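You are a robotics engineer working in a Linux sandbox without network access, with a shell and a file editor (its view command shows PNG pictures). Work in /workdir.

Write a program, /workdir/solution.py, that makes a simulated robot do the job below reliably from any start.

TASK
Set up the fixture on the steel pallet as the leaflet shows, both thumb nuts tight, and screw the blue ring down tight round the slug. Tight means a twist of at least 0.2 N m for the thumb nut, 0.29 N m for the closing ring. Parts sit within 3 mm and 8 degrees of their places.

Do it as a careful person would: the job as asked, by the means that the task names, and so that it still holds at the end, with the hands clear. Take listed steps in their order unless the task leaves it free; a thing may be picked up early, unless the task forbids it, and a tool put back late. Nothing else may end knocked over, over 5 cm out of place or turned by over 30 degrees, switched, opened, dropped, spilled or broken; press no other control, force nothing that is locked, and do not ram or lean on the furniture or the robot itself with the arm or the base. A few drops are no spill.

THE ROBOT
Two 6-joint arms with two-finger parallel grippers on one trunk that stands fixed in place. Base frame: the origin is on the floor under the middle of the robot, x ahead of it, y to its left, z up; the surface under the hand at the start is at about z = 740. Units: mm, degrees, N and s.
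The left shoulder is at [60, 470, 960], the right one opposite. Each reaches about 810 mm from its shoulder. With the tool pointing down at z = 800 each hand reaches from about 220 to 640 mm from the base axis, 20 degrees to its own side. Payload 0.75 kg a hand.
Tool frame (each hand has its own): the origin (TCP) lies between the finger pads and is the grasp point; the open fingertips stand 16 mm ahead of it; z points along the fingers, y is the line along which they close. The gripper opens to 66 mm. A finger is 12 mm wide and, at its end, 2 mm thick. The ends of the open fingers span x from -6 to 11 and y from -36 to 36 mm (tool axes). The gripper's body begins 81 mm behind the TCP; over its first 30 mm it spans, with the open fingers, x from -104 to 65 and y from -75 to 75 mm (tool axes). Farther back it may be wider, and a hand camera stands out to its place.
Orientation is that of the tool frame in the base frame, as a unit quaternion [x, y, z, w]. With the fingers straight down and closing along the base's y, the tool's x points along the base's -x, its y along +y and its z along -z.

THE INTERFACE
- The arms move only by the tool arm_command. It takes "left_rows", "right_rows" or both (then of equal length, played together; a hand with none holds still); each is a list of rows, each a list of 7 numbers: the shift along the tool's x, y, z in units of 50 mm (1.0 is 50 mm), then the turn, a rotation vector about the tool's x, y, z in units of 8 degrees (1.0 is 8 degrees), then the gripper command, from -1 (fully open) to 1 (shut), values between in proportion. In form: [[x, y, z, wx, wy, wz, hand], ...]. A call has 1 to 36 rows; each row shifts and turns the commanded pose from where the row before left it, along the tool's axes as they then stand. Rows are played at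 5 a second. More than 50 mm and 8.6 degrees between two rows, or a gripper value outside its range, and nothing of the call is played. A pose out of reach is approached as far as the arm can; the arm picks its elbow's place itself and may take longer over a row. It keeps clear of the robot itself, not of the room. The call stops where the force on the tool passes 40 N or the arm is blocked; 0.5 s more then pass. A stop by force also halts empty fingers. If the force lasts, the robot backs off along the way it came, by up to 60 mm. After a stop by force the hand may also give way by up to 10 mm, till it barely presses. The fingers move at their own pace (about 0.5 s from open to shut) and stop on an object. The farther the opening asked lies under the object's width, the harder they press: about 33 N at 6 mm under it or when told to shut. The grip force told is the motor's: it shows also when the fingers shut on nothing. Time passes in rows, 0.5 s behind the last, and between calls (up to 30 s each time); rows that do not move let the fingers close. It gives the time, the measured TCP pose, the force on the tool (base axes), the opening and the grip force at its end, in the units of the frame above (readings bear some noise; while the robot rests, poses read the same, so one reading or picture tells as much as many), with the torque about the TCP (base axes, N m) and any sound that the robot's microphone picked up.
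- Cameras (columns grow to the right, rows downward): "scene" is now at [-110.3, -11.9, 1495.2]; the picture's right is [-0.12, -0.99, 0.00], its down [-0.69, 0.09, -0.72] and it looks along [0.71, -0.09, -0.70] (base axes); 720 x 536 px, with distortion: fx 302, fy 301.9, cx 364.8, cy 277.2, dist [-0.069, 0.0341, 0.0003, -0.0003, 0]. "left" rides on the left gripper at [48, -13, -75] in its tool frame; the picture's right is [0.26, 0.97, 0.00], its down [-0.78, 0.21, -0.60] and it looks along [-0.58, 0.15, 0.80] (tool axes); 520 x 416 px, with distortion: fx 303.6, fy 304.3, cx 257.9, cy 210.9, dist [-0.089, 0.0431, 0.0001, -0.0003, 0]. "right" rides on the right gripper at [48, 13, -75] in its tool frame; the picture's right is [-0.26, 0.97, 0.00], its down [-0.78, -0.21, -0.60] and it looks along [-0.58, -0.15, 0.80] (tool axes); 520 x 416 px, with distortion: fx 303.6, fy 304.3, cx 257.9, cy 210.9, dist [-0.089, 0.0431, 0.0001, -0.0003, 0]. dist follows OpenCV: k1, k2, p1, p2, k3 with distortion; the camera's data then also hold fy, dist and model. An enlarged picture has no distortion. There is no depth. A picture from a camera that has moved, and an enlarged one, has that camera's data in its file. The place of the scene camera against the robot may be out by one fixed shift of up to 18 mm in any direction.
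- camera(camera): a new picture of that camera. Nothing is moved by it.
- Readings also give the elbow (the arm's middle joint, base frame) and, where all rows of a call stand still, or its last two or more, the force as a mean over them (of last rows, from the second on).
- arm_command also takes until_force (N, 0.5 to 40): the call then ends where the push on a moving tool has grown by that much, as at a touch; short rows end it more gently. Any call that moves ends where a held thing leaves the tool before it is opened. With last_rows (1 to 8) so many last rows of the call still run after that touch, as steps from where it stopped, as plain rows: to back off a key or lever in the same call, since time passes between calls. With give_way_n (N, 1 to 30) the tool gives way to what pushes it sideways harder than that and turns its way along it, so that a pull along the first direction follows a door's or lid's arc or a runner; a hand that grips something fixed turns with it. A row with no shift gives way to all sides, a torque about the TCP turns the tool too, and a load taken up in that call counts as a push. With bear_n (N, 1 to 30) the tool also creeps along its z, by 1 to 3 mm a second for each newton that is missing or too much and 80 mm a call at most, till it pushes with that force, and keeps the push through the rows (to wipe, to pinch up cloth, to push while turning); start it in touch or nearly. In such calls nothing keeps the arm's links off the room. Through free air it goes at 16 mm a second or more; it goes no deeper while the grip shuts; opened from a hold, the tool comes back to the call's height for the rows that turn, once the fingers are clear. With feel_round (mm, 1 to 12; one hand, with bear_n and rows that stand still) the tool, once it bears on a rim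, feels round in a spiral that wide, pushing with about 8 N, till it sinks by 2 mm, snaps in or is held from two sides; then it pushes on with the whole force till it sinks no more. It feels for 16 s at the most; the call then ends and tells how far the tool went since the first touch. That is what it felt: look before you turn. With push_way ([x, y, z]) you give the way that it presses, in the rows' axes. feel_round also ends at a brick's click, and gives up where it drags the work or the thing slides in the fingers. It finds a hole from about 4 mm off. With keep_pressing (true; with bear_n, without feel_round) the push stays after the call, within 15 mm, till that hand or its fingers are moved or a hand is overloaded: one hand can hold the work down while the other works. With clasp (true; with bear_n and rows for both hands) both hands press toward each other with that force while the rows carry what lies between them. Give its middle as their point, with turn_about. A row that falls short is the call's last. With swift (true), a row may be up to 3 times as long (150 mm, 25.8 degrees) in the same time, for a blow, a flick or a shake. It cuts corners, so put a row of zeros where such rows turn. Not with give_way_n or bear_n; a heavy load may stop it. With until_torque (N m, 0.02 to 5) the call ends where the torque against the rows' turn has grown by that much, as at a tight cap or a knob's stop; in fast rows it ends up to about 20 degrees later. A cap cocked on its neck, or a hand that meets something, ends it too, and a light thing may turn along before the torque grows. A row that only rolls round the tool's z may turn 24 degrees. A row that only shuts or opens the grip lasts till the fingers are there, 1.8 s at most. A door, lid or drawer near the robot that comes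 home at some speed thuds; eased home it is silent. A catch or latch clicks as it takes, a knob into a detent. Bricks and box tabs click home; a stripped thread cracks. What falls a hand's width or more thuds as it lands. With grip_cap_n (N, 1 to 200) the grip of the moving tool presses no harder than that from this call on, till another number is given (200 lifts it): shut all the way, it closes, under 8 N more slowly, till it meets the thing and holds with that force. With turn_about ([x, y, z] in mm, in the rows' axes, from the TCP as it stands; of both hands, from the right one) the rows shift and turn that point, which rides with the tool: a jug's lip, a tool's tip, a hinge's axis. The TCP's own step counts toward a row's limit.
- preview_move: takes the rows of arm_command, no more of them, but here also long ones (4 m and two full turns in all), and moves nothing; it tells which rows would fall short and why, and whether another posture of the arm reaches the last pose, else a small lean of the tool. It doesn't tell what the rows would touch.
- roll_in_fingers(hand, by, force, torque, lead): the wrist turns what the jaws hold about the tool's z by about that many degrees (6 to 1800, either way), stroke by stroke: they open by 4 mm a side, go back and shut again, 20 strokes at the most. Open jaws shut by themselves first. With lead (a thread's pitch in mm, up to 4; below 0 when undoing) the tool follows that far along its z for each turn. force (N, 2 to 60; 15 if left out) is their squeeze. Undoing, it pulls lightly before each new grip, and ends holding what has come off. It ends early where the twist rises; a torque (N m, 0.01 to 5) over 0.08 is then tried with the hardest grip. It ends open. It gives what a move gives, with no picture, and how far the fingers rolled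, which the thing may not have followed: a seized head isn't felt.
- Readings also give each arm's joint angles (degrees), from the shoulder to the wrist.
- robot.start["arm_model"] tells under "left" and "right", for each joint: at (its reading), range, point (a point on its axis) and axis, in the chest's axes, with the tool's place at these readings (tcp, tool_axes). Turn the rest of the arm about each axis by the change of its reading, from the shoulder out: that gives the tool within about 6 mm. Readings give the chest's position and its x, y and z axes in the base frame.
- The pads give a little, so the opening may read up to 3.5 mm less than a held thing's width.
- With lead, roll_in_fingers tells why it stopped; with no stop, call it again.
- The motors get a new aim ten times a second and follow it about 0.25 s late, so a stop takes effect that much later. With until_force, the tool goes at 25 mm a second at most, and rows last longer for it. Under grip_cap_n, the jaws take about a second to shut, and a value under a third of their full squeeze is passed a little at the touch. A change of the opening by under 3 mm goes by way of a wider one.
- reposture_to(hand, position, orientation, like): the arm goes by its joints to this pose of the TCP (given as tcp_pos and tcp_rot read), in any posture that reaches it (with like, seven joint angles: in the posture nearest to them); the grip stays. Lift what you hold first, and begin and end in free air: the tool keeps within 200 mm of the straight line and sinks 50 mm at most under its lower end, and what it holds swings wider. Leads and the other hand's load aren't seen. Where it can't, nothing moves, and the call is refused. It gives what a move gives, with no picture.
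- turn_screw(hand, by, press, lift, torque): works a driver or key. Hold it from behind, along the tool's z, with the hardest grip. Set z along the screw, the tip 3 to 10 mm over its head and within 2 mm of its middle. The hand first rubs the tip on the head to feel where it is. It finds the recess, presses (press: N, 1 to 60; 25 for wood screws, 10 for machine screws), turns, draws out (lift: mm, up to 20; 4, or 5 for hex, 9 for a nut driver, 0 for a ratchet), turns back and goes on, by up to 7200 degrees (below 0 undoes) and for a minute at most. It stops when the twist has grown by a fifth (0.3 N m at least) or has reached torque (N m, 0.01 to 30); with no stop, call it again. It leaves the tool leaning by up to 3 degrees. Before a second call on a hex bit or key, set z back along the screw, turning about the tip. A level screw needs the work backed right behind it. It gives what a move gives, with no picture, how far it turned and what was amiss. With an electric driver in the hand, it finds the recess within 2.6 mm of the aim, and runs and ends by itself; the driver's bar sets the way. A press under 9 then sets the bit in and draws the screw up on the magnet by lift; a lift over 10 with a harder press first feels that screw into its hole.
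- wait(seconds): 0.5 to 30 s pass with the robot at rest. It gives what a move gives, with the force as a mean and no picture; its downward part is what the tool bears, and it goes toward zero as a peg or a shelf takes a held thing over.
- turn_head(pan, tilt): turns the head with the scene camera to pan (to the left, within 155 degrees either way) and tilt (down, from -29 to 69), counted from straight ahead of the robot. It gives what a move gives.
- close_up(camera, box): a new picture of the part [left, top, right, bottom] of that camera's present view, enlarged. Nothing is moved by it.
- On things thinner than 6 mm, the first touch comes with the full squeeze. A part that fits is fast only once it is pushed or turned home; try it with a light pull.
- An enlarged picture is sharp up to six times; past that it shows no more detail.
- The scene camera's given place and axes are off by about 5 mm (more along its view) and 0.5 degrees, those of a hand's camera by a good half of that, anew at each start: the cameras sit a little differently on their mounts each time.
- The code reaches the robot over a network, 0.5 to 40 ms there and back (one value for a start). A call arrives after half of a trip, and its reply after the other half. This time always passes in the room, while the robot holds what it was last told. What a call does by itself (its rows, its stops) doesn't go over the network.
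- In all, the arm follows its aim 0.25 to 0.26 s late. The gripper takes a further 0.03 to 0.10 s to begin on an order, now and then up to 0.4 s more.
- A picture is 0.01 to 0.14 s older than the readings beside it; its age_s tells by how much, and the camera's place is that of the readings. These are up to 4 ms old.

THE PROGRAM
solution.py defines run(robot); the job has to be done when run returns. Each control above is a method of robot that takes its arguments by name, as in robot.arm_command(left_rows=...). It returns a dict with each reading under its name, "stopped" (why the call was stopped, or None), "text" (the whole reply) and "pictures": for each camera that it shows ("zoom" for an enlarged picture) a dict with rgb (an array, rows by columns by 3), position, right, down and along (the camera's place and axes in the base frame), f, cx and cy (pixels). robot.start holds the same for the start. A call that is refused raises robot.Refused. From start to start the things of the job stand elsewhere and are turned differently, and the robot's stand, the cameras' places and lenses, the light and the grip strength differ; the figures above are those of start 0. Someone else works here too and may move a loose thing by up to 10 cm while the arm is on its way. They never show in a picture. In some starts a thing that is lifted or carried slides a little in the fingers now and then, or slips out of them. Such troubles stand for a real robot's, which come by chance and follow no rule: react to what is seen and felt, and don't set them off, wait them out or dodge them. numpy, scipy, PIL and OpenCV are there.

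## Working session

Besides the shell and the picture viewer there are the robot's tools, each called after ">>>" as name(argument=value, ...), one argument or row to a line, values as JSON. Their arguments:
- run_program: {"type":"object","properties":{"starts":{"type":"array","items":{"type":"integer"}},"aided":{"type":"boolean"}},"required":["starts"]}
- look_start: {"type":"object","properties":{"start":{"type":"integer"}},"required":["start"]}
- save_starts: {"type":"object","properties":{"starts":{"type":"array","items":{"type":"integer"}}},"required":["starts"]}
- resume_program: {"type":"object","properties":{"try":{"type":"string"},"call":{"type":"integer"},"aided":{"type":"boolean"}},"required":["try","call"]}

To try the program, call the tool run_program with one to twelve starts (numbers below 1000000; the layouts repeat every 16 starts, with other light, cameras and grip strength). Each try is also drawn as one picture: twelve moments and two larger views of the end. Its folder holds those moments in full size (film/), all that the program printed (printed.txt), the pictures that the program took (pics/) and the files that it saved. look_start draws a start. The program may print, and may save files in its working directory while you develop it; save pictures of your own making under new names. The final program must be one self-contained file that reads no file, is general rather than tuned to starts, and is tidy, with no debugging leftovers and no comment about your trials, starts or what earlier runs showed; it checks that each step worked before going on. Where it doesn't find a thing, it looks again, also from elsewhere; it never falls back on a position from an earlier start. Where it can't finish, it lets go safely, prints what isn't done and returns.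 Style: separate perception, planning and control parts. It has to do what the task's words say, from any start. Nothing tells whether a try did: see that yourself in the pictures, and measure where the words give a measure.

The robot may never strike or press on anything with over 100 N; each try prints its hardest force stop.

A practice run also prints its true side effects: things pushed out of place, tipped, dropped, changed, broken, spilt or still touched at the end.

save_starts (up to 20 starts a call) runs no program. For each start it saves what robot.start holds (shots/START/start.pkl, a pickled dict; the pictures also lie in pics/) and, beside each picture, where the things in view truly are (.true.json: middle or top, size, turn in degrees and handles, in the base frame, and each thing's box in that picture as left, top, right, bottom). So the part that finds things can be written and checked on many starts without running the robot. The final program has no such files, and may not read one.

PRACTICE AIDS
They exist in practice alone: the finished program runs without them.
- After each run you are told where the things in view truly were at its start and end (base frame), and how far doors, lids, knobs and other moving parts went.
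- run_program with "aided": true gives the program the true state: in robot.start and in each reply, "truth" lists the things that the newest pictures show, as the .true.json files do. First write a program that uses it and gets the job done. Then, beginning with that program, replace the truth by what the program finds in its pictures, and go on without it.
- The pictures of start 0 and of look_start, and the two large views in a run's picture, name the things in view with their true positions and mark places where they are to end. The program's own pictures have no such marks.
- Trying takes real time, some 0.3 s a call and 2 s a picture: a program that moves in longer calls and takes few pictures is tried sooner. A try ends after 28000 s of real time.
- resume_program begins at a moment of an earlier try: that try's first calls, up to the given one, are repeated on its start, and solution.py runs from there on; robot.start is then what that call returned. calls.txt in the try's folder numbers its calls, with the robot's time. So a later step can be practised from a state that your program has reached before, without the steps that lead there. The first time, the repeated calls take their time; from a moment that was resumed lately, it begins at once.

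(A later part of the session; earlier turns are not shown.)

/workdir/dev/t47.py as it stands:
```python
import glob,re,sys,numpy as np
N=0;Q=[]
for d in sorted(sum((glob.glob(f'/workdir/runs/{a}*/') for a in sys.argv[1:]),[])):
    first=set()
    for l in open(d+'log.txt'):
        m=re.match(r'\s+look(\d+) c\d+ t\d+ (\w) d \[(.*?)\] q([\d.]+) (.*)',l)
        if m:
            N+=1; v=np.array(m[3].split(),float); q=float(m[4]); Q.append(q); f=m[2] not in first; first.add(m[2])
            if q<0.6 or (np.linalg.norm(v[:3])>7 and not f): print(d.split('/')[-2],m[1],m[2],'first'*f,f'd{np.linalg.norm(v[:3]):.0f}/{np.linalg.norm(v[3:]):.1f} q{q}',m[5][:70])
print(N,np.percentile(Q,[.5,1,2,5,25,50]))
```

```bash
cd /workdir; rm -rf /tmp/src_035; cp -r src /tmp/src_035; python3 dev/sum.py 035 | grep -v "tilts \[\]"; sed -n '/CHECKPOINT chuck/,/CHECKPOINT nut/p' runs/035_start116/log.txt | cut -c1-220; grep -B4 -A3 "SETBACK" runs/035_start130/log.txt | cut -c1-200; python3 dev/t47.py 035
```

```text
== 035_start108
pin. pin. riser. chuck. nut. (right 0 300.0) T0.30 nut... (left 0 300.0) T0.35 jaw. jaw. slug. ring. (right 0 300.0) T0.49
== 035_start116
pin. pin. riser. chuck> chuck. chuck. [the chuck body is not where it was put] nut.. (right -5 115.0) T0.31 nut. (left 0 300.0) T0.34 jaw> jaw. jaw> jaw. slug. ring. (left 0 300.0) T0.46
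== 035_start130
pin. pin. riser [the riser slipped out of the fingers] riser.. chuck. nut [the nut is not where it was] nut. (right 0 300.0) T0.32 nut nut nut> nut. (left -10 125.0) T0.31 jaw. jaw. slug> slug. ring. (right 0 300.0) T0.54
== 035_start132
pin. pin. riser. chuck> chuck. nut. (right -5 125.0) T0.31 nut... (left 0 300.0) T0.34 jaw> jaw. jaw> jaw. slug. ring. (left 0 300.0) T0.49
== 035_start135
pin. pin.. riser. chuck. nut.. (right 0 300.0) T0.30 nut. (left 0 300.0) T0.27 jaw. jaw. slug. ring. (right 0 300.0) T0.60
== 035_start136
pin. pin. riser> riser> riser. chuck> chuck. nut. (right 0 305.0) T0.33 nut.. (right 0 305.0) T0.34 jaw. jaw. slug> slug. ring. (right 0 300.0) T0.51
== 035_start141
pin. pin. riser [the riser is not where it was] riser> riser. chuck. nut.. (left 0 300.0) T0.35 nut> nut> nut. (left 0 305.0) T0.32 jaw> jaw. jaw> jaw. slug. ring. (left 0 300.0) T0.45
== 035_start142
pin. pin. riser. chuck. nut. (right 0 300.0) T0.33 nut> nut> nut nut nut nut nut. (left 0 300.0) T0.36 jaw> jaw. jaw> jaw. slug. ring. (left 0 300.0) T0.55
== 035_start144
pin. pin. riser. chuck. nut. (right 0 305.0) T0.34 nut. (left 0 305.0) T0.36 jaw. jaw. slug. ring. (right 0 300.0) T0.66
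== 035_start148
pin. pin. riser. chuck> chuck. nut. (right -10 145.0) T0.31 nut... (left 0 300.0) T0.37 jaw> jaw. jaw> jaw. slug. ring. (left 0 300.0) T0.52
CHECKPOINT chuck 102
PLAN chuck left cost 6.92 lean -55 depth 7 seat False [635.36 152.01 768.76] [0.34 0.01 0.94] [487.05 217.64 788.62] [ 0.43 -0.25  0.87]
   look16 c106 t136 l d [-0.8 -1.1 -0.4  0.1  0.1 -0.2] q0.86 chuck0.87 0.7s
   look17 c110 t140 l d [-0.1 -0.1 -0.1  0.  -0.  -0. ] q0.81 chuck0.80 0.5s
   look18 c118 t150 l d [ 0.1  0.2 -0.  -0.  -0.   0.1] q0.87 chuck0.79 hold [-0.1  0.3 -0.1  0.2 -0.2  0.4] 0.6s
PLAN chuck left cost 0.15 lean -5 depth 7 seat True [481.51 221.82 775.9 ] [-0.  0.  1.] [451.03  41.29 794.  ] [-0.  0.  1.]
   look19 c127 t162 l d [-0.2  0.   0.4 -0.  -0.   0. ] q0.48 chuck0.36![-5 -1 -1]t0/0 0.5s
   look20 c130 t166 l d [-0.  -0.  -0.1  0.  -0.  -0. ] q0.85 chuck0.87 0.2s
   look21 c137 t175 l d [ 0.   0.2  0.1  0.1 -0.  -0. ] q0.81 pallet0.90 chuck0.87 hold [ 0.   0.2 -0.1 -0.   0.1  0. ] 0.7s
   look22 c141 t178 l d [-0.1 -0.  -0.3 -0.  -0.  -0. ] q0.81 pallet0.97 riser0.82 chuck0.85 hold [ 0.   0.   0.1 -0.   0.   0. ] 0.7s
   enter chuck miss 0.9 from 2.6 to -5.5 [-0.36 -0.76] [-1.4  0.2 -1.9]
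   CALL 145 arm_command {'until_force': 14} | t: 185.1 / left joints allow a turn about the tool's z of: [170.0, -170.0] / stopped in row 8 (left hand): the force on the tool changed by as much as was asked; the commande
   sink chuck 9.7 [ 0.8  -0.86] [-2.2  2.3  2.3]
   look23 c151 t189 l d [ 4.  -1.1  8.2  0.2  2.7  0.3] q0.68 pallet0.40 riser0.52 chuck0.75![ 2 -1  8]t3/0 2.0s
   gauge 8.6 [ 0.2  -0.74] 2.7 0.75
PLAN chuck left cost 0.11 lean -5 depth 7 seat True [452.14  40.41 820.74] [ 0.05 -0.    1.  ] [451.09  41.23 794.  ] [-0.  0.  1.]
   look24 c155 t194 l d [ 0.4 -0.1  0.3 -0.   0.   0. ] q0.71 pallet0.41 riser0.71 chuck0.84![ 2 -1  8]t3/0 0.8s
   look25 c159 t198 l d [-1.1  0.4 -0.2  0.1  0.1 -0.1] q0.76 pallet0.58 riser0.76 chuck0.87![ 3 -1  8]t3/0 1.0s
   look26 c167 t207 l d [ 0.9 -0.8  0.4 -0.2 -0.2 -0.1] q0.69 pallet0.58 chuck0.86![ 3 -1  7]t1/3 hold [-1.   0.1  0.1  0.2 -1.1 -0.1] 1.2s
   look27 c171 t210 l d [-0.3  0.2 -0.5  0.1  0.  -0. ] q0.70 pallet0.66 chuck0.85![ 4 -1  7]t0/3 hold [ 0.1  0.  -0.  -0.1  0.3 -0. ] 1.0s
   enter chuck miss 1.8 from 4.5 to -8.9 [1.51 0.05] [ 2.2 -0.2  0.3]
   sink chuck 7.5 [ 3.18 -1.7 ] [-0.6  3.9  9.5]
   sink chuck 7.0 [ 4.08 -2.4 ] [ 1.3  1.9 15.2]
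   sink chuck 6.5 [ 4.46 -2.79] [-4.2  6.9 12.3]
   look28 c194 t239 l d [ 0.3 -0.3  0.3 -0.1 -0.1 -0. ] q0.58 pallet0.54 riser0.69 chuck0.53![ 4 -2  6]t1/0 1.4s
SETBACK the chuck body is not where it was put
SURVEY2 c202 1s pallet0.91 holder0.94 slug0.66 jaw0.84 jaw0.87 nut0.77 nut0.79 chuck0.83 ring0.78 missing []
CHECKPOINT nut 202
PLAN riser left cost 3.44 lean 27 depth 3 seat True [451.64 165.03 764.86] [-0. -0.  1.] [451.84 -49.08 780.  ] [-0.  0.  1.]
   look11 c84 t116 l d [ 2.4  1.4  1.9  0.  -0.9  3.5] q0.89 riser0.89 0.6s
   look12 c87 t120 l d [-0.4 -0.2 -0.5  0.2  0.  -0. ] q0.79 riser0.82 0.2s
   CALL 92 arm_command {} | t: 128.4 / left joints allow a turn about the tool's z of: [290.0, -50.0] / stopped in row 11 (left hand): the held thing left the tool; the commanded pose is now the measu
SETBACK the riser slipped out of the fingers
SURVEY2 c101 4s pallet0.89 holder0.96 ring0.67 slug0.77 jaw0.82 jaw0.73 nut0.74 nut0.69![1 0 0]t48/45 riser0.93 chuck0.82 missing []
PLAN riser left cost 3.79 lean 27 depth 3 seat True [459.3  124.45 764.85] [-0. -0.  1.] [451.73 -49.09 780.  ] [-0.  0.  1.]
   look13 c104 t149 l d [-0.  -0.2  0.3 -0.1  0.   0. ] q0.89 riser0.90 0.3s
--
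   gauge -0.0 [ 0.67 -0.89] 0.3 0.84
CHECKPOINT nut 168
PLAN nut right cost 0.20 lean 0 depth 6.5 seat True [ 335.27 -336.4   748.5 ] [-0.  0.  1.] [ 452.08 -111.28  806.  ] [-0.  0.  1.]
   look24 c172 t242 r d [-0.7  0.8 -0.5  0.   0.   0. ] q0.67 nut0.24![53  8  0]t0/0 0.5s
SETBACK the nut is not where it was
SURVEY3 c180 2s pallet0.89 holder0.96 ring0.67 slug0.77 jaw0.82 nut0.69 jaw0.74 nut0.75 missing []
PLAN nut right cost 0.13 lean 0 depth 6.5 seat True [ 282.83 -344.01  748.5 ] [-0.  0.  1.] [ 451.85 -111.22  806.  ] [-0.  0.  1.]
   look25 c183 t260 r d [-0.9  0.5 -2.8 -0.  -0.2  0.1] q0.79 nut0.80 0.5s
035_start116 19 l  d0/0.0 q0.48 chuck0.36![-5 -1 -1]t0/0 0.5s
035_start116 23 l  d9/2.7 q0.68 pallet0.40 riser0.52 chuck0.75![ 2 -1  8]t3/0 2.0s
035_start116 28 l  d1/0.1 q0.58 pallet0.54 riser0.69 chuck0.53![ 4 -2  6]t1/0 1.4s
035_start116 47 l  d8/1.7 q0.8 nut0.82 pin0.78 1.4s
035_start132 19 l  d1/0.4 q0.43 chuck0.40![-3  0 -1]t0/0 0.5s
035_start141 38 l  d1/0.1 q0.54 nut0.38![-2  1  0]t113/44 1.1s
035_start148 19 l  d1/0.1 q0.44 chuck0.28![-6  0 -1]t0/0 0.4s
796 [0.579  0.6495 0.67   0.7    0.77   0.81  ]
```

```bash
cd /workdir; ls; wc -l src/*
```

```text
dev
pics
runs
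shots
solution.py
src
start0
tab.py
v
   266 src/a_geometry.py
   159 src/b_models.py
   311 src/c_vision.py
   388 src/d_survey.py
   328 src/e_world.py
    75 src/f_kinematics.py
   285 src/g_arm.py
   448 src/h_plan.py
   524 src/i_job.py
  2784 total
## Turner class (screwing) rewritten 15:10. hooks.py limits STEPS_PER_GROUP to 10 in dev builds.
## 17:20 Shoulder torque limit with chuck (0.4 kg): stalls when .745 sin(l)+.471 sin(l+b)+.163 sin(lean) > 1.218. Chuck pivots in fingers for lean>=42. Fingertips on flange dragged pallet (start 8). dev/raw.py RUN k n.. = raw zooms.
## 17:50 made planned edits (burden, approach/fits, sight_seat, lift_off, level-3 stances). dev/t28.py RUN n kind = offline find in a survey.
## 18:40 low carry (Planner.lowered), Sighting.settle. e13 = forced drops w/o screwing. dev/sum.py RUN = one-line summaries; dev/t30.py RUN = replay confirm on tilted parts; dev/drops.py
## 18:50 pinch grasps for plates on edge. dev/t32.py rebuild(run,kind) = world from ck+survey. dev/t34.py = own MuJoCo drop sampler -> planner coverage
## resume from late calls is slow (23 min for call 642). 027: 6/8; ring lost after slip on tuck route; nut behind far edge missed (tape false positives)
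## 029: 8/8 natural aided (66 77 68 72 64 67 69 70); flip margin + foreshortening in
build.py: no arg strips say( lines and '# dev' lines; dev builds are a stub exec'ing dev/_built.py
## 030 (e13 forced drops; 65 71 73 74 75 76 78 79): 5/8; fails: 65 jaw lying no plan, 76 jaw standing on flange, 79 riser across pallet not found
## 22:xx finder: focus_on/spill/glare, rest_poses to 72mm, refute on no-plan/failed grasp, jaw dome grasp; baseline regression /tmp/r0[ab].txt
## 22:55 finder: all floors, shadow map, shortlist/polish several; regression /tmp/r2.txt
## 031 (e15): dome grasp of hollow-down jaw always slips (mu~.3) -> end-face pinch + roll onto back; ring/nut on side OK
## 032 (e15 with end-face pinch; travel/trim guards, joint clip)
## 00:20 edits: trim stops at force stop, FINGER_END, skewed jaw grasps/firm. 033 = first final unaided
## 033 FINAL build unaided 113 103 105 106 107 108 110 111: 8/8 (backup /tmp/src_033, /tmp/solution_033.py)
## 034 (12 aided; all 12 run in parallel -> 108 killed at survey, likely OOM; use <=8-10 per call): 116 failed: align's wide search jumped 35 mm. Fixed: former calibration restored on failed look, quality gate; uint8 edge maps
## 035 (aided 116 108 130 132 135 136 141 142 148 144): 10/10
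```

```bash
cd /workdir; cat src/i_job.py
```

```text
# =====================================================================================
# THE JOB
# =====================================================================================

class Handler:
    """Picks parts up and puts them down."""

    def __init__(self, world):
        self.world, self.planner = world, Planner(world)

    def park(self, arm):
        """Takes a hand out to its own side, clear of the other hand and of the scene camera's view."""
        side = np.sign(arm.chain.shoulder[1])
        goal = shift(330, side * 470, 1030) @ DOWNWARD
        if gap(arm.pose, goal)[0] > 30:
            if self.world.terrain is None:
                arm.follow(list(arm.q + np.outer(eased(10), arm.calibration.solve(goal) - arm.q)))
            else:
                self.travel(arm, goal)

    def make_way(self, arm):
        for other in self.world.link.arms:
            if other is not arm:
                self.park(other)

    def travel(self, arm, goal):
        path = self.planner.route(arm, goal)
        if path is None:
            raise Setback('there is no free path')
        self.check(arm, arm.follow(path) if path else None)
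        if gap(arm.pose, goal)[0] > 40:
            raise Setback('the hand does not get where it should')

    def check(self, arm, stopped=None):
        """Makes sure that a move ran to its end and that the load is still in the fingers."""
        if arm.load and arm.width < arm.grip_width - 4:
            self.world.bodies.remove(arm.load)
            kind, arm.load = arm.load.kind, None
            raise Setback(f'the {kind} slipped out of the fingers')
        if stopped:
            raise Setback(f'the arm was stopped: {stopped}')

    def carry_out(self, part, plan):
        """Makes a planned move, unless a close look shows that it needs a new plan."""
        arm, seat = plan.arm, plan.seat
        spin = inverse(seat.pose) @ plan.end if seat else None
        if not self.approach(part, plan):
            return self.lift(arm, 45)
        self.pick(arm, part, plan.grasp)
        if plan.slides:
            return self.slide(arm, plan)
        self.lift_off(arm)
        if seat:
            self.enter(arm, seat, spin)
            self.sink(arm, seat, spin)
            self.release(arm)
            self.gauge(arm, seat, part, 1.0 if seat.height(part) < seat.rest + 1.2 else 2.5)
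        else:
            self.set_down(arm, plan.end)

    # ---- picking

    def approach(self, part, plan):
        """Brings the open fingers round a part, looking twice; tells whether the plan still fits."""
        arm, grasp = plan.arm, plan.grasp

        def tool(back):
            return part.pose @ grasp.pose @ shift(-back * Z)

        def fits():
            self.world.confirm(arm, part)
            distance, angle = gap(plan.start, part.pose)
            return (distance < 30 and angle < 20 and self.planner.reaches(arm, tool(0))
                    and self.planner.room(tool(0), grasp.opening, part) > -Planner.SQUEEZE - 2)

        part.pose, arm.opening = plan.start, grasp.opening
        self.make_way(arm)
        self.travel(arm, tool(Planner.APPROACH))
        if not fits():
            return False
        above = tool(0.6 * Planner.APPROACH)
        self.check(arm, arm.follow(arm.line(above, 12) + arm.line(tool(3), 8, above)))
        return fits()

    def pick(self, arm, part, grasp):
        arm.trim(part.pose @ grasp.pose, 10 * Z, spread((0.9, 0.9, 1.3), 1.5), np.eye(3), 4)
        arm.set_opening(0, grip_cap_n=200)
        if abs(arm.width + arm.PAD_GIVE - grasp.width) > 3:
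            arm.set_opening(grasp.opening)
            self.world.refute(part)
            raise Setback(f'the fingers did not close on the {part.kind} as they should')
        self.take(arm, part, inverse(grasp.pose))

    @staticmethod
    def take(arm, part, planned):
        """Notes a part as held: closing has centred it between the pads and laid it along them."""
        offset = twist_to(planned, inverse(arm.pose) @ part.pose)
        offset[1] = offset[3] = offset[5] = 0
        arm.load, arm.hold, arm.grip_width = part, screw(offset, planned[:3, 3]) @ planned, arm.width
        part.sigma = spread((1.2, 0.4, 1.2), (1.0, 3.0, 1.5))
        arm.carry_load()
        arm.friction.loosen(0.5)
        arm.calibration.loosen(0.02)

    def lift_off(self, arm):
        """Makes sure that the arm can raise a plate before it carries it anywhere."""
        part, start = arm.load, arm.pose[2, 3]
        if part.kind in PLATES:
            for _ in range(2):
                self.lift(arm, 20)
                self.check(arm)
                if arm.pose[2, 3] > start + 5:
                    return
            self.release(arm)
            raise Setback(f'the {part.kind} is too heavy for the arm there')

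    def release(self, arm):
        """Lets go of the load where it is and draws the fingers back."""
        part = arm.load
        arm.relax()
        arm.load = None
        self.world.put(part, 1.5)
        arm.set_opening(arm.grip_width + 9)
        arm.friction.loosen(0.5)
        self.check(arm, arm.move(arm.pose @ shift(-32 * Z), 10))
        return part

    def withdraw(self, arm):
        """Frees a hand from whatever it was doing, and leaves its load on the board."""
        if not arm.load and arm.opening == 0:
            arm.set_opening(arm.width + 9)
        self.lift(arm, 45)
        if arm.load:
            end = self.planner.refuge(arm)
            if end is None:
                raise Setback(f'there is no place for the {arm.load.kind}')
            self.set_down(arm, end)

    def lift(self, arm, height):
        """Raises a hand that is low, drawing it toward the shoulder as far as its reach demands."""
        pose = arm.pose
        if pose[2, 3] < BOARD_Z + 170:
            goal = shift(height * (Z if arm.load else unit(Z - pose[:3, 2]))) @ pose
            shortfall = max(0.0, 3 - arm.chain.slack(arm.calibration.bare(goal)))
            arm.move(shift(-shortfall * unit(arm.chain.wrist(goal))) @ goal, 10)

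    def lower_and_open(self, arm):
        """Lets go of the load on whatever lies under it."""
        drop = arm.load.skin[:, 2].min() - BENCH_Z
        arm.push(arm.line(shift(-drop * Z) @ arm.pose, 5), until_force=12)
        self.release(arm)

    # ---- placing

    def sight(self, arm, point):
        """Measures the held part against the things below it."""
        sighting = self.world.look(arm, point, overhead=True)
        self.check(arm)
        return sighting

    def sight_seat(self, arm, seat, spin):
        """Measures the held part against the fixture; tells whether both are seen well, and the part is steady."""
        part, hold, former = arm.load, arm.hold, arm.calibration.doubted()
        sighting = self.sight(arm, part.pose[:3, 3])
        if sighting.turn_over(part):
            raise Setback(f'{seat.name} is upside down in the fingers')
        if not self.planner.reaches(arm, seat.pose @ spin @ inverse(arm.hold)):
            raise Setback(f'{seat.name} has turned too far in the fingers')
        if sighting.quality(self.world.fixture) < 0.58:
            arm.calibration = former
            arm.carry_load()
            return False
        distance, angle = gap(hold, arm.hold)
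        return distance < 2.5 and angle < 4

    def line_up(self, arm, pose, gap_mm, tolerance, tries):
        """Brings the held part over a pose, on the arc along which the shoulder would lower it there."""
        arc = arm.chain.jacobian(arm.q)[:3, 1]
        arc = arc / arc[2]
        return arm.trim(shift(gap_mm * arc) @ pose @ inverse(arm.hold), arm.hold[:3, 3], tolerance, np.c_[X, Y, arc], tries)

    def set_down(self, arm, end):
        """Rests the held part on the board."""
        part = arm.load
        self.travel(arm, shift(18 * Z) @ end @ inverse(arm.hold))
        hold = arm.hold
        self.sight(arm, part.middle)
        if part.kind in PLATES:  # the board levels a plate that sags between the fingers
            arm.hold = shift(carry(arm.hold @ inverse(hold), 9 * Z) - 9 * Z) @ hold
            arm.carry_load()
        end = shift(Z * (BOARD_Z - part.at(end).skin[:, 2].min())) @ end
        arm.move(shift(6 * Z) @ end @ inverse(arm.hold), 8)
        self.line_up(arm, end, 5, spread(2.5, 1.5), 2)
        arm.push(arm.line(shift(-3 * Z) @ end @ inverse(arm.hold), 3))
        self.check(arm)
        self.release(arm)
        part.pose = shift((part.pose - end)[:3, 3] * (1, 1, 0)) @ settled(part, end)
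        self.world.put(part, 2.0)

    def slide(self, arm, plan):
        """Draws the held part along the ground."""
        self.check(arm, arm.move(shift(1.5 * Z) @ plan.end @ inverse(plan.start) @ arm.pose, 5))
        part = self.release(arm)
        part.pose = shift((part.pose - plan.end)[:3, 3] * (1, 1, 0)) @ plan.end

    def enter(self, arm, seat, spin):
        """Starts the held part into its guide; spin is the turn that it is to have in its seat."""
        part = arm.load

        def tool(height):
            return shift(height * Z) @ seat.pose @ spin @ inverse(arm.hold)

        self.travel(arm, tool(seat.hover))
        for _ in range(3):
            if self.sight_seat(arm, seat, spin):
                break
            self.check(arm, arm.move(tool(seat.hover + 4), 7))
        else:
            raise Setback(f'{seat.name} and its seat are not seen well')
        for _ in range(6):
            self.check(arm, arm.move(tool(seat.entry + 4.5), 7))
            if not self.sight_seat(arm, seat, spin):
                continue
            yaw = 0.4 if part.kind in PLATES else 1.5
            miss = self.line_up(arm, shift(seat.entry * Z) @ seat.pose @ spin, 3.2, spread((0.45, 0.45, 1.5), (1.0, 1.0, yaw)), 8)
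            if miss > 3:
                continue
            start = seat.height(part)  # dev
            dip = arm.dip(seat.height(part) - seat.entry + 1.5)
            stopped = arm.push([(arm.q + dip) / 2, dip, dip] + arm.line(tool(seat.entry - 6.5), 2.5, arm.calibration.pose(dip)))
            if not stopped and seat.height(part) > seat.entry - 4 and arm.force[2] < 6:
                stopped = arm.push(arm.line(tool(seat.entry - 9), 3))
            say('   enter', part.kind, f'miss {miss:.1f} from {start - seat.entry:.1f} to {seat.height(part) - seat.entry:.1f}', twist_to(seat.pose, part.pose)[:2], arm.force)
            self.check(arm, stopped)
            if seat.height(part) < seat.entry - 4:
                return
            arm.relax()
            arm.move(tool(seat.entry + 9), 7)
        raise Setback(f'{seat.name} does not go in')

    def sink(self, arm, seat, spin):
        """Lowers a started part till it rests."""
        part = arm.load
        for beyond in (2, 5, 8):
            goal = shift((seat.rest - beyond) * Z) @ seat.pose @ spin
            stopped = arm.push(arm.line(goal @ inverse(arm.hold), 5), until_force=14)
            say('   sink', part.kind, f'{seat.height(part):.1f}', twist_to(seat.pose, part.pose)[:2], arm.force)
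            self.check(arm)
            if seat.height(part) < seat.rest + (12 if stopped else 1.2):
                return

    def gauge(self, arm, seat, part, doubt=2.5):
        """Measures how high a part that was let go sits in its guide, where it is known within the doubt."""
        part.sigma = spread((0.5, 0.5, doubt), 1.5)
        sighting = self.world.look(arm, part.middle, overhead=True)
        if sighting.share(part) < 0.68 or abs(seat.height(part) - seat.rest) > 2:
            upright = swing(part.axis, Z, part.middle) @ part.pose
            lowest = shift(seat.pose[:3, 3] - upright[:3, 3]) @ upright
            sighting.seek(part, [shift(height * Z) @ lowest for height in np.arange(0, seat.entry + 3, 3.5)])
        if part.kind == 'nut' and part.loose:
            sighting.turn_over(part)
        if sighting.share(part) < 0.4:
            self.world.bodies.remove(part)
            raise Setback(f'{seat.name} is not where it was put')
        say('   gauge', f'{seat.height(part):.1f}', twist_to(seat.pose, part.pose)[:2], f'{angle_between(part.axis, Z):.1f}', f'{sighting.share(part):.2f}')
        return seat.height(part)


class Turner:
    """Screws a nut or the ring down: stroke by stroke with a light grip, then tight with the full one."""

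    STROKE_GRIPS = dict(nut=25, ring=15)
    RESISTANCE, WRIST_STIFFNESS = 0.13, 0.09
    WRIST_FRICTION, ARM_FRICTION = 0.045, 0.1

    def __init__(self, handler, seat):
        self.handler, self.seat, self.part = handler, seat, seat.part
        self.arm, self.grasp, poses = handler.planner.strokes(self.part)
        if self.arm is None:
            raise Setback(f'no hand can turn {seat.name}')
        self.sweep = 5.0 * (len(poses) - 1)
        self.opening = min(self.grasp.width + 10, Arm.FULL_OPENING)
        self.first = inverse(self.part.pose) @ shift(2 * Z) @ poses[0] @ self.grasp.pose
        self.friction = self.ARM_FRICTION if self.grasp.lean else self.WRIST_FRICTION
        self.wanted = 1.5 * seat.twist + self.friction

    def screw_down(self):
        """Gives the twist that the part bore in the end."""
        say('SCREW', self.seat.name, self.arm.side, self.grasp.lean, self.sweep)
        handler, arm, twists = self.handler, self.arm, []
        handler.make_way(arm)
        arm.opening = self.opening
        handler.travel(arm, self.part.pose @ self.first @ shift(-30 * Z))
        self.height()
        handler.check(arm, arm.move(self.part.pose @ self.first, 8))
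        height = self.height()
        free = height > 0.6
        for _ in range(6):
            if free:
                self.run_down()
            twist = self.tighten()
            height, free = self.height(), twist < self.RESISTANCE and not twists
            if not free:
                twists.append(twist)
            if len(twists) == 3 or twist > 1.1 * self.seat.twist:
                break
        if twists and height > 3.2:
            self.back_off()
            raise Setback(f'{self.seat.name} jams before it is down')
        handler.check(arm, arm.move(arm.pose @ shift(-32 * Z), 10))
        if not twists:
            raise Setback(f'{self.seat.name} does not get tight')
        return max(twists)

    def height(self):
        return self.handler.gauge(self.arm, self.seat, self.part)

    def grip(self, force):
        """Closes the fingers round the part where a stroke begins."""
        arm = self.arm
        arm.trim(self.part.pose @ self.first, 10 * Z, spread((0.8, 0.8, 1.8), (1.0, 1.0, 5)), np.eye(3), 4)
        arm.set_opening(0, grip_cap_n=force)
        if abs(arm.width + arm.PAD_GIVE - self.grasp.width) > 3:
            raise Setback(f'the fingers did not close on {self.seat.name} as they should')

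    def swing_back(self):
        """Opens the fingers and turns them back to where a stroke begins; gives the angle."""
        arm = self.arm
        arm.set_opening(self.opening, grip_cap_n=200)
        first = self.part.pose @ self.first
        angle = (bearing(first[:3, 1]) - bearing(arm.pose[:3, 1]) + 20) % 360 - 20
        sunk = first[2, 3] - arm.pose[2, 3]
        self.handler.check(arm, arm.follow(self.arc(-angle, -sunk if sunk > 3 else 0.0)))
        return angle

    def arc(self, angle, press=0.0):
        """The joints' path that takes the hand clockwise round the part, leaning on it by so many mm."""
        arm = self.arm
        if self.grasp.lean == 0:
            return [arm.dip(press) + np.eye(6)[5] * share * angle for share in eased(abs(angle) / 22)]
        return [arm.calibration.solve(shift(-press * Z) @ turn(Z, -share * angle, self.part.middle) @ arm.pose)
                for share in eased(abs(angle) / 6)]

    def run_down(self):
        """Turns the part till it resists."""
        arm, unseen = self.arm, 0.0
        for _ in range(int(3300 / self.sweep) + 1):
            self.grip(self.STROKE_GRIPS[self.part.kind])
            resists = arm.push(self.arc(self.sweep, 1.5), until_torque=self.RESISTANCE)
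            strayed = norm((carry(arm.pose, 10 * Z) - self.part.middle)[:2]) > 4
            say('   stroke', f'{arm.q[5]:.0f}', arm.pose[:3, 3] - self.part.pose[:3, 3], arm.force, f'{arm.twist:.2f}', bool(resists), 'strayed' * int(strayed))
            unseen += self.swing_back()
            if resists or strayed or unseen > 500:
                unseen = 0.0
                if self.height() < 0.3 or resists:
                    return
        raise Setback(f'{self.seat.name} does not run down')

    def tighten(self):
        """Turns on in small steps; gives the highest twist that lasted for two readings.

        Where the fingers slip early, a quick turn follows, in which they hold more.
        """
        arm = self.arm
        self.grip(200)
        lead, pose, angle, twists = arm.aim - arm.q, arm.pose, 0.0, [0.0, 0.0]
        while angle < min(42, self.sweep) and min(twists[-2:]) < self.wanted:
            angle += np.clip((self.wanted - arm.twist) / self.WRIST_STIFFNESS, 0.8, 3.0)
            aim = arm.calibration.solve(turn(Z, -angle, self.part.middle) @ pose) + lead
            self.handler.check(arm, arm.command([arm.aim + np.eye(6)[5] * (aim - arm.aim) if self.grasp.lean == 0 else aim]))
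            twists.append(arm.twist)
            say(f'      tighten {angle:.1f} {arm.twist:.2f}', arm.force)
        borne = float(np.convolve(twists, (0.5, 0.5)).max()) - self.friction
        if borne < 1.25 * self.seat.twist and self.sweep > 90:
            arm.push(self.arc(40), until_torque=self.wanted)
            say('   quick', arm.link.reading['stopped'], arm.pose[:3, 3] - self.part.pose[:3, 3], arm.force)
        self.swing_back()
        return borne

    def back_off(self):
        """Undoes the part by one stroke."""
        self.arm.follow(self.arc(self.sweep))
        self.arm.set_opening(0, grip_cap_n=200)
        self.arm.push(self.arc(-self.sweep, 1.5), until_torque=2 * self.wanted)


class Job:
    """The steps of the leaflet, each checked before the next begins."""

    HEAD_POSES = ((3, 52, 1.0), (3, 48, 1.4), (20, 50, 1.4), (-15, 50, 1.4))
    LOOKOUTS = ((400, 230, -90), (330, 120, 0), (380, 150, 80))
    STEPS_PER_GROUP = 22

    def __init__(self, robot):
        self.link = Link(robot)
        self.world = World(self.link)
        self.handler = Handler(self.world)
        self.groups = []

    def work(self):
        self.begin()
        for seats in self.groups:
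            self.complete(seats)

    def begin(self):
        for arm in self.link.arms:
            self.world.calibrate_camera(arm)
            self.handler.park(arm)
        for head_pose in self.HEAD_POSES:
            view = self.world.find_kit(*head_pose)
            if view:
                self.groups = make_seats(self.world.pallet)
                return self.world.survey(view)
        raise Setback('the pallet is nowhere to be seen')

    def complete(self, seats):
        """Fills a group of seats, taking stock after each setback."""
        trouble = None
        for _ in range(self.STEPS_PER_GROUP):
            try:
                if trouble:
                    self.recover(seats)
                trouble = None
                self.step(seats)
            except Setback as setback:
                print(f'Trying again, because {setback}.')
                say('SETBACK', setback)
                trouble = setback
            if all(seat.finished for seat in seats) and not trouble:
                return
        raise Setback(trouble or f'{seats[0].name} does not get to its place')

    def step(self, seats):
        for seat in seats:
            if seat.part and not seat.finished:
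                seat.borne = Turner(self.handler, seat).screw_down()
                say('BORNE', seat.name, seat.borne)
                print(f'{seat.name.capitalize()} bears a twist of {seat.borne:.2f} N m.')
                return
        empty = [seat for seat in seats if not seat.part]
        if empty:
            self.advance(empty)
            self.note_seated(seats)

    def loose(self, kind):
        return [body for body in self.world.bodies if body.loose and body.kind == kind]

    def note_seated(self, seats):
        for seat in seats:
            if seat.part not in self.world.bodies:
                seat.part = next((part for part in self.loose(seat.kind) if seat.holds(part)), None)
                if seat.part:
                    seat.part.loose, seat.part.sigma = False, spread(0.2, 0.3)

    def advance(self, seats):
        """Brings one part to one of the empty seats, or a step nearer to it."""
        handler, kind = self.handler, seats[0].kind
        if not self.loose(kind):
            self.search(kind)
        stuck = [part for part in self.loose(kind) if any(seat.guides(part) for seat in seats)]
        plans = [(handler.planner.transfer(part, seats), part) for part in stuck or self.loose(kind)]
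        plan, part = min(plans, key=lambda entry: entry[0].cost)
        if plan.arm is None:
            self.world.refute(part)
            raise Setback(f'no hand can take the {kind}')
        say('PLAN', kind, plan.arm.side, f'cost {plan.cost:.2f} lean {plan.grasp.lean} depth {plan.grasp.depth} seat {bool(plan.seat)}', part.middle, plan.start[:3, 2], plan.end[:3, 3], plan.end[:3, 2])
        try:
            handler.carry_out(part, plan)
        except Setback:
            handler.planner.shunned.append((plan.arm, (plan.end if plan.arm.load else plan.start) @ plan.grasp.pose))
            raise

    def clear_hands(self):
        for arm in self.link.arms:
            self.handler.withdraw(arm)
        for arm in self.link.arms:
            self.handler.park(arm)

    def recover(self, seats):
        """Frees the hands and looks at the whole bench again."""
        self.clear_hands()
        self.world.survey(self.world.mosaic(), seats)
        self.note_seated(seats)

    def search(self, kind):
        """Looks for a part that the survey missed: farther round, then from the hands."""
        self.clear_hands()
        self.world.survey(self.world.mosaic(4, 3, 1.4))
        for arm, (x, y, yaw) in itertools.product(self.link.arms, self.LOOKOUTS):
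            if not self.loose(kind):
                side = np.sign(arm.chain.shoulder[1])
                self.handler.make_way(arm)
                arm.opening = arm.FULL_OPENING
                self.handler.travel(arm, shift(x, side * y, BOARD_Z + 165) @ turn(Z, side * yaw) @ DOWNWARD)
                self.world.scan(arm)
        if not self.loose(kind):
            self.world.refuted.clear()
            raise Setback(f'the {kind} is nowhere to be seen')

    def stand_down(self):
        """Lets go of everything and takes the hands away from the work."""
        for arm in self.link.arms:
            for action in (self.handler.withdraw, lambda arm: arm.load and self.handler.lower_and_open(arm), self.handler.park):
                try:
                    action(arm)
                except Setback as setback:
                    print(f'While clearing the {arm.side} hand, {setback}.')

    def undone(self):
        seats = [seat for group in self.groups for seat in group]
        return [seat.fault for seat in seats if seat.fault] if seats else ['nothing is in place']


def run(robot):
    job = Job(robot)
    try:
        job.work()
    except Setback as setback:
        print(f'Giving up, because {setback}.')
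    job.stand_down()
    undone = job.undone()
    print('Not done: ' + '; '.join(undone) + '.' if undone else 'The fixture is set up, and both nuts and the ring are tight.')
```

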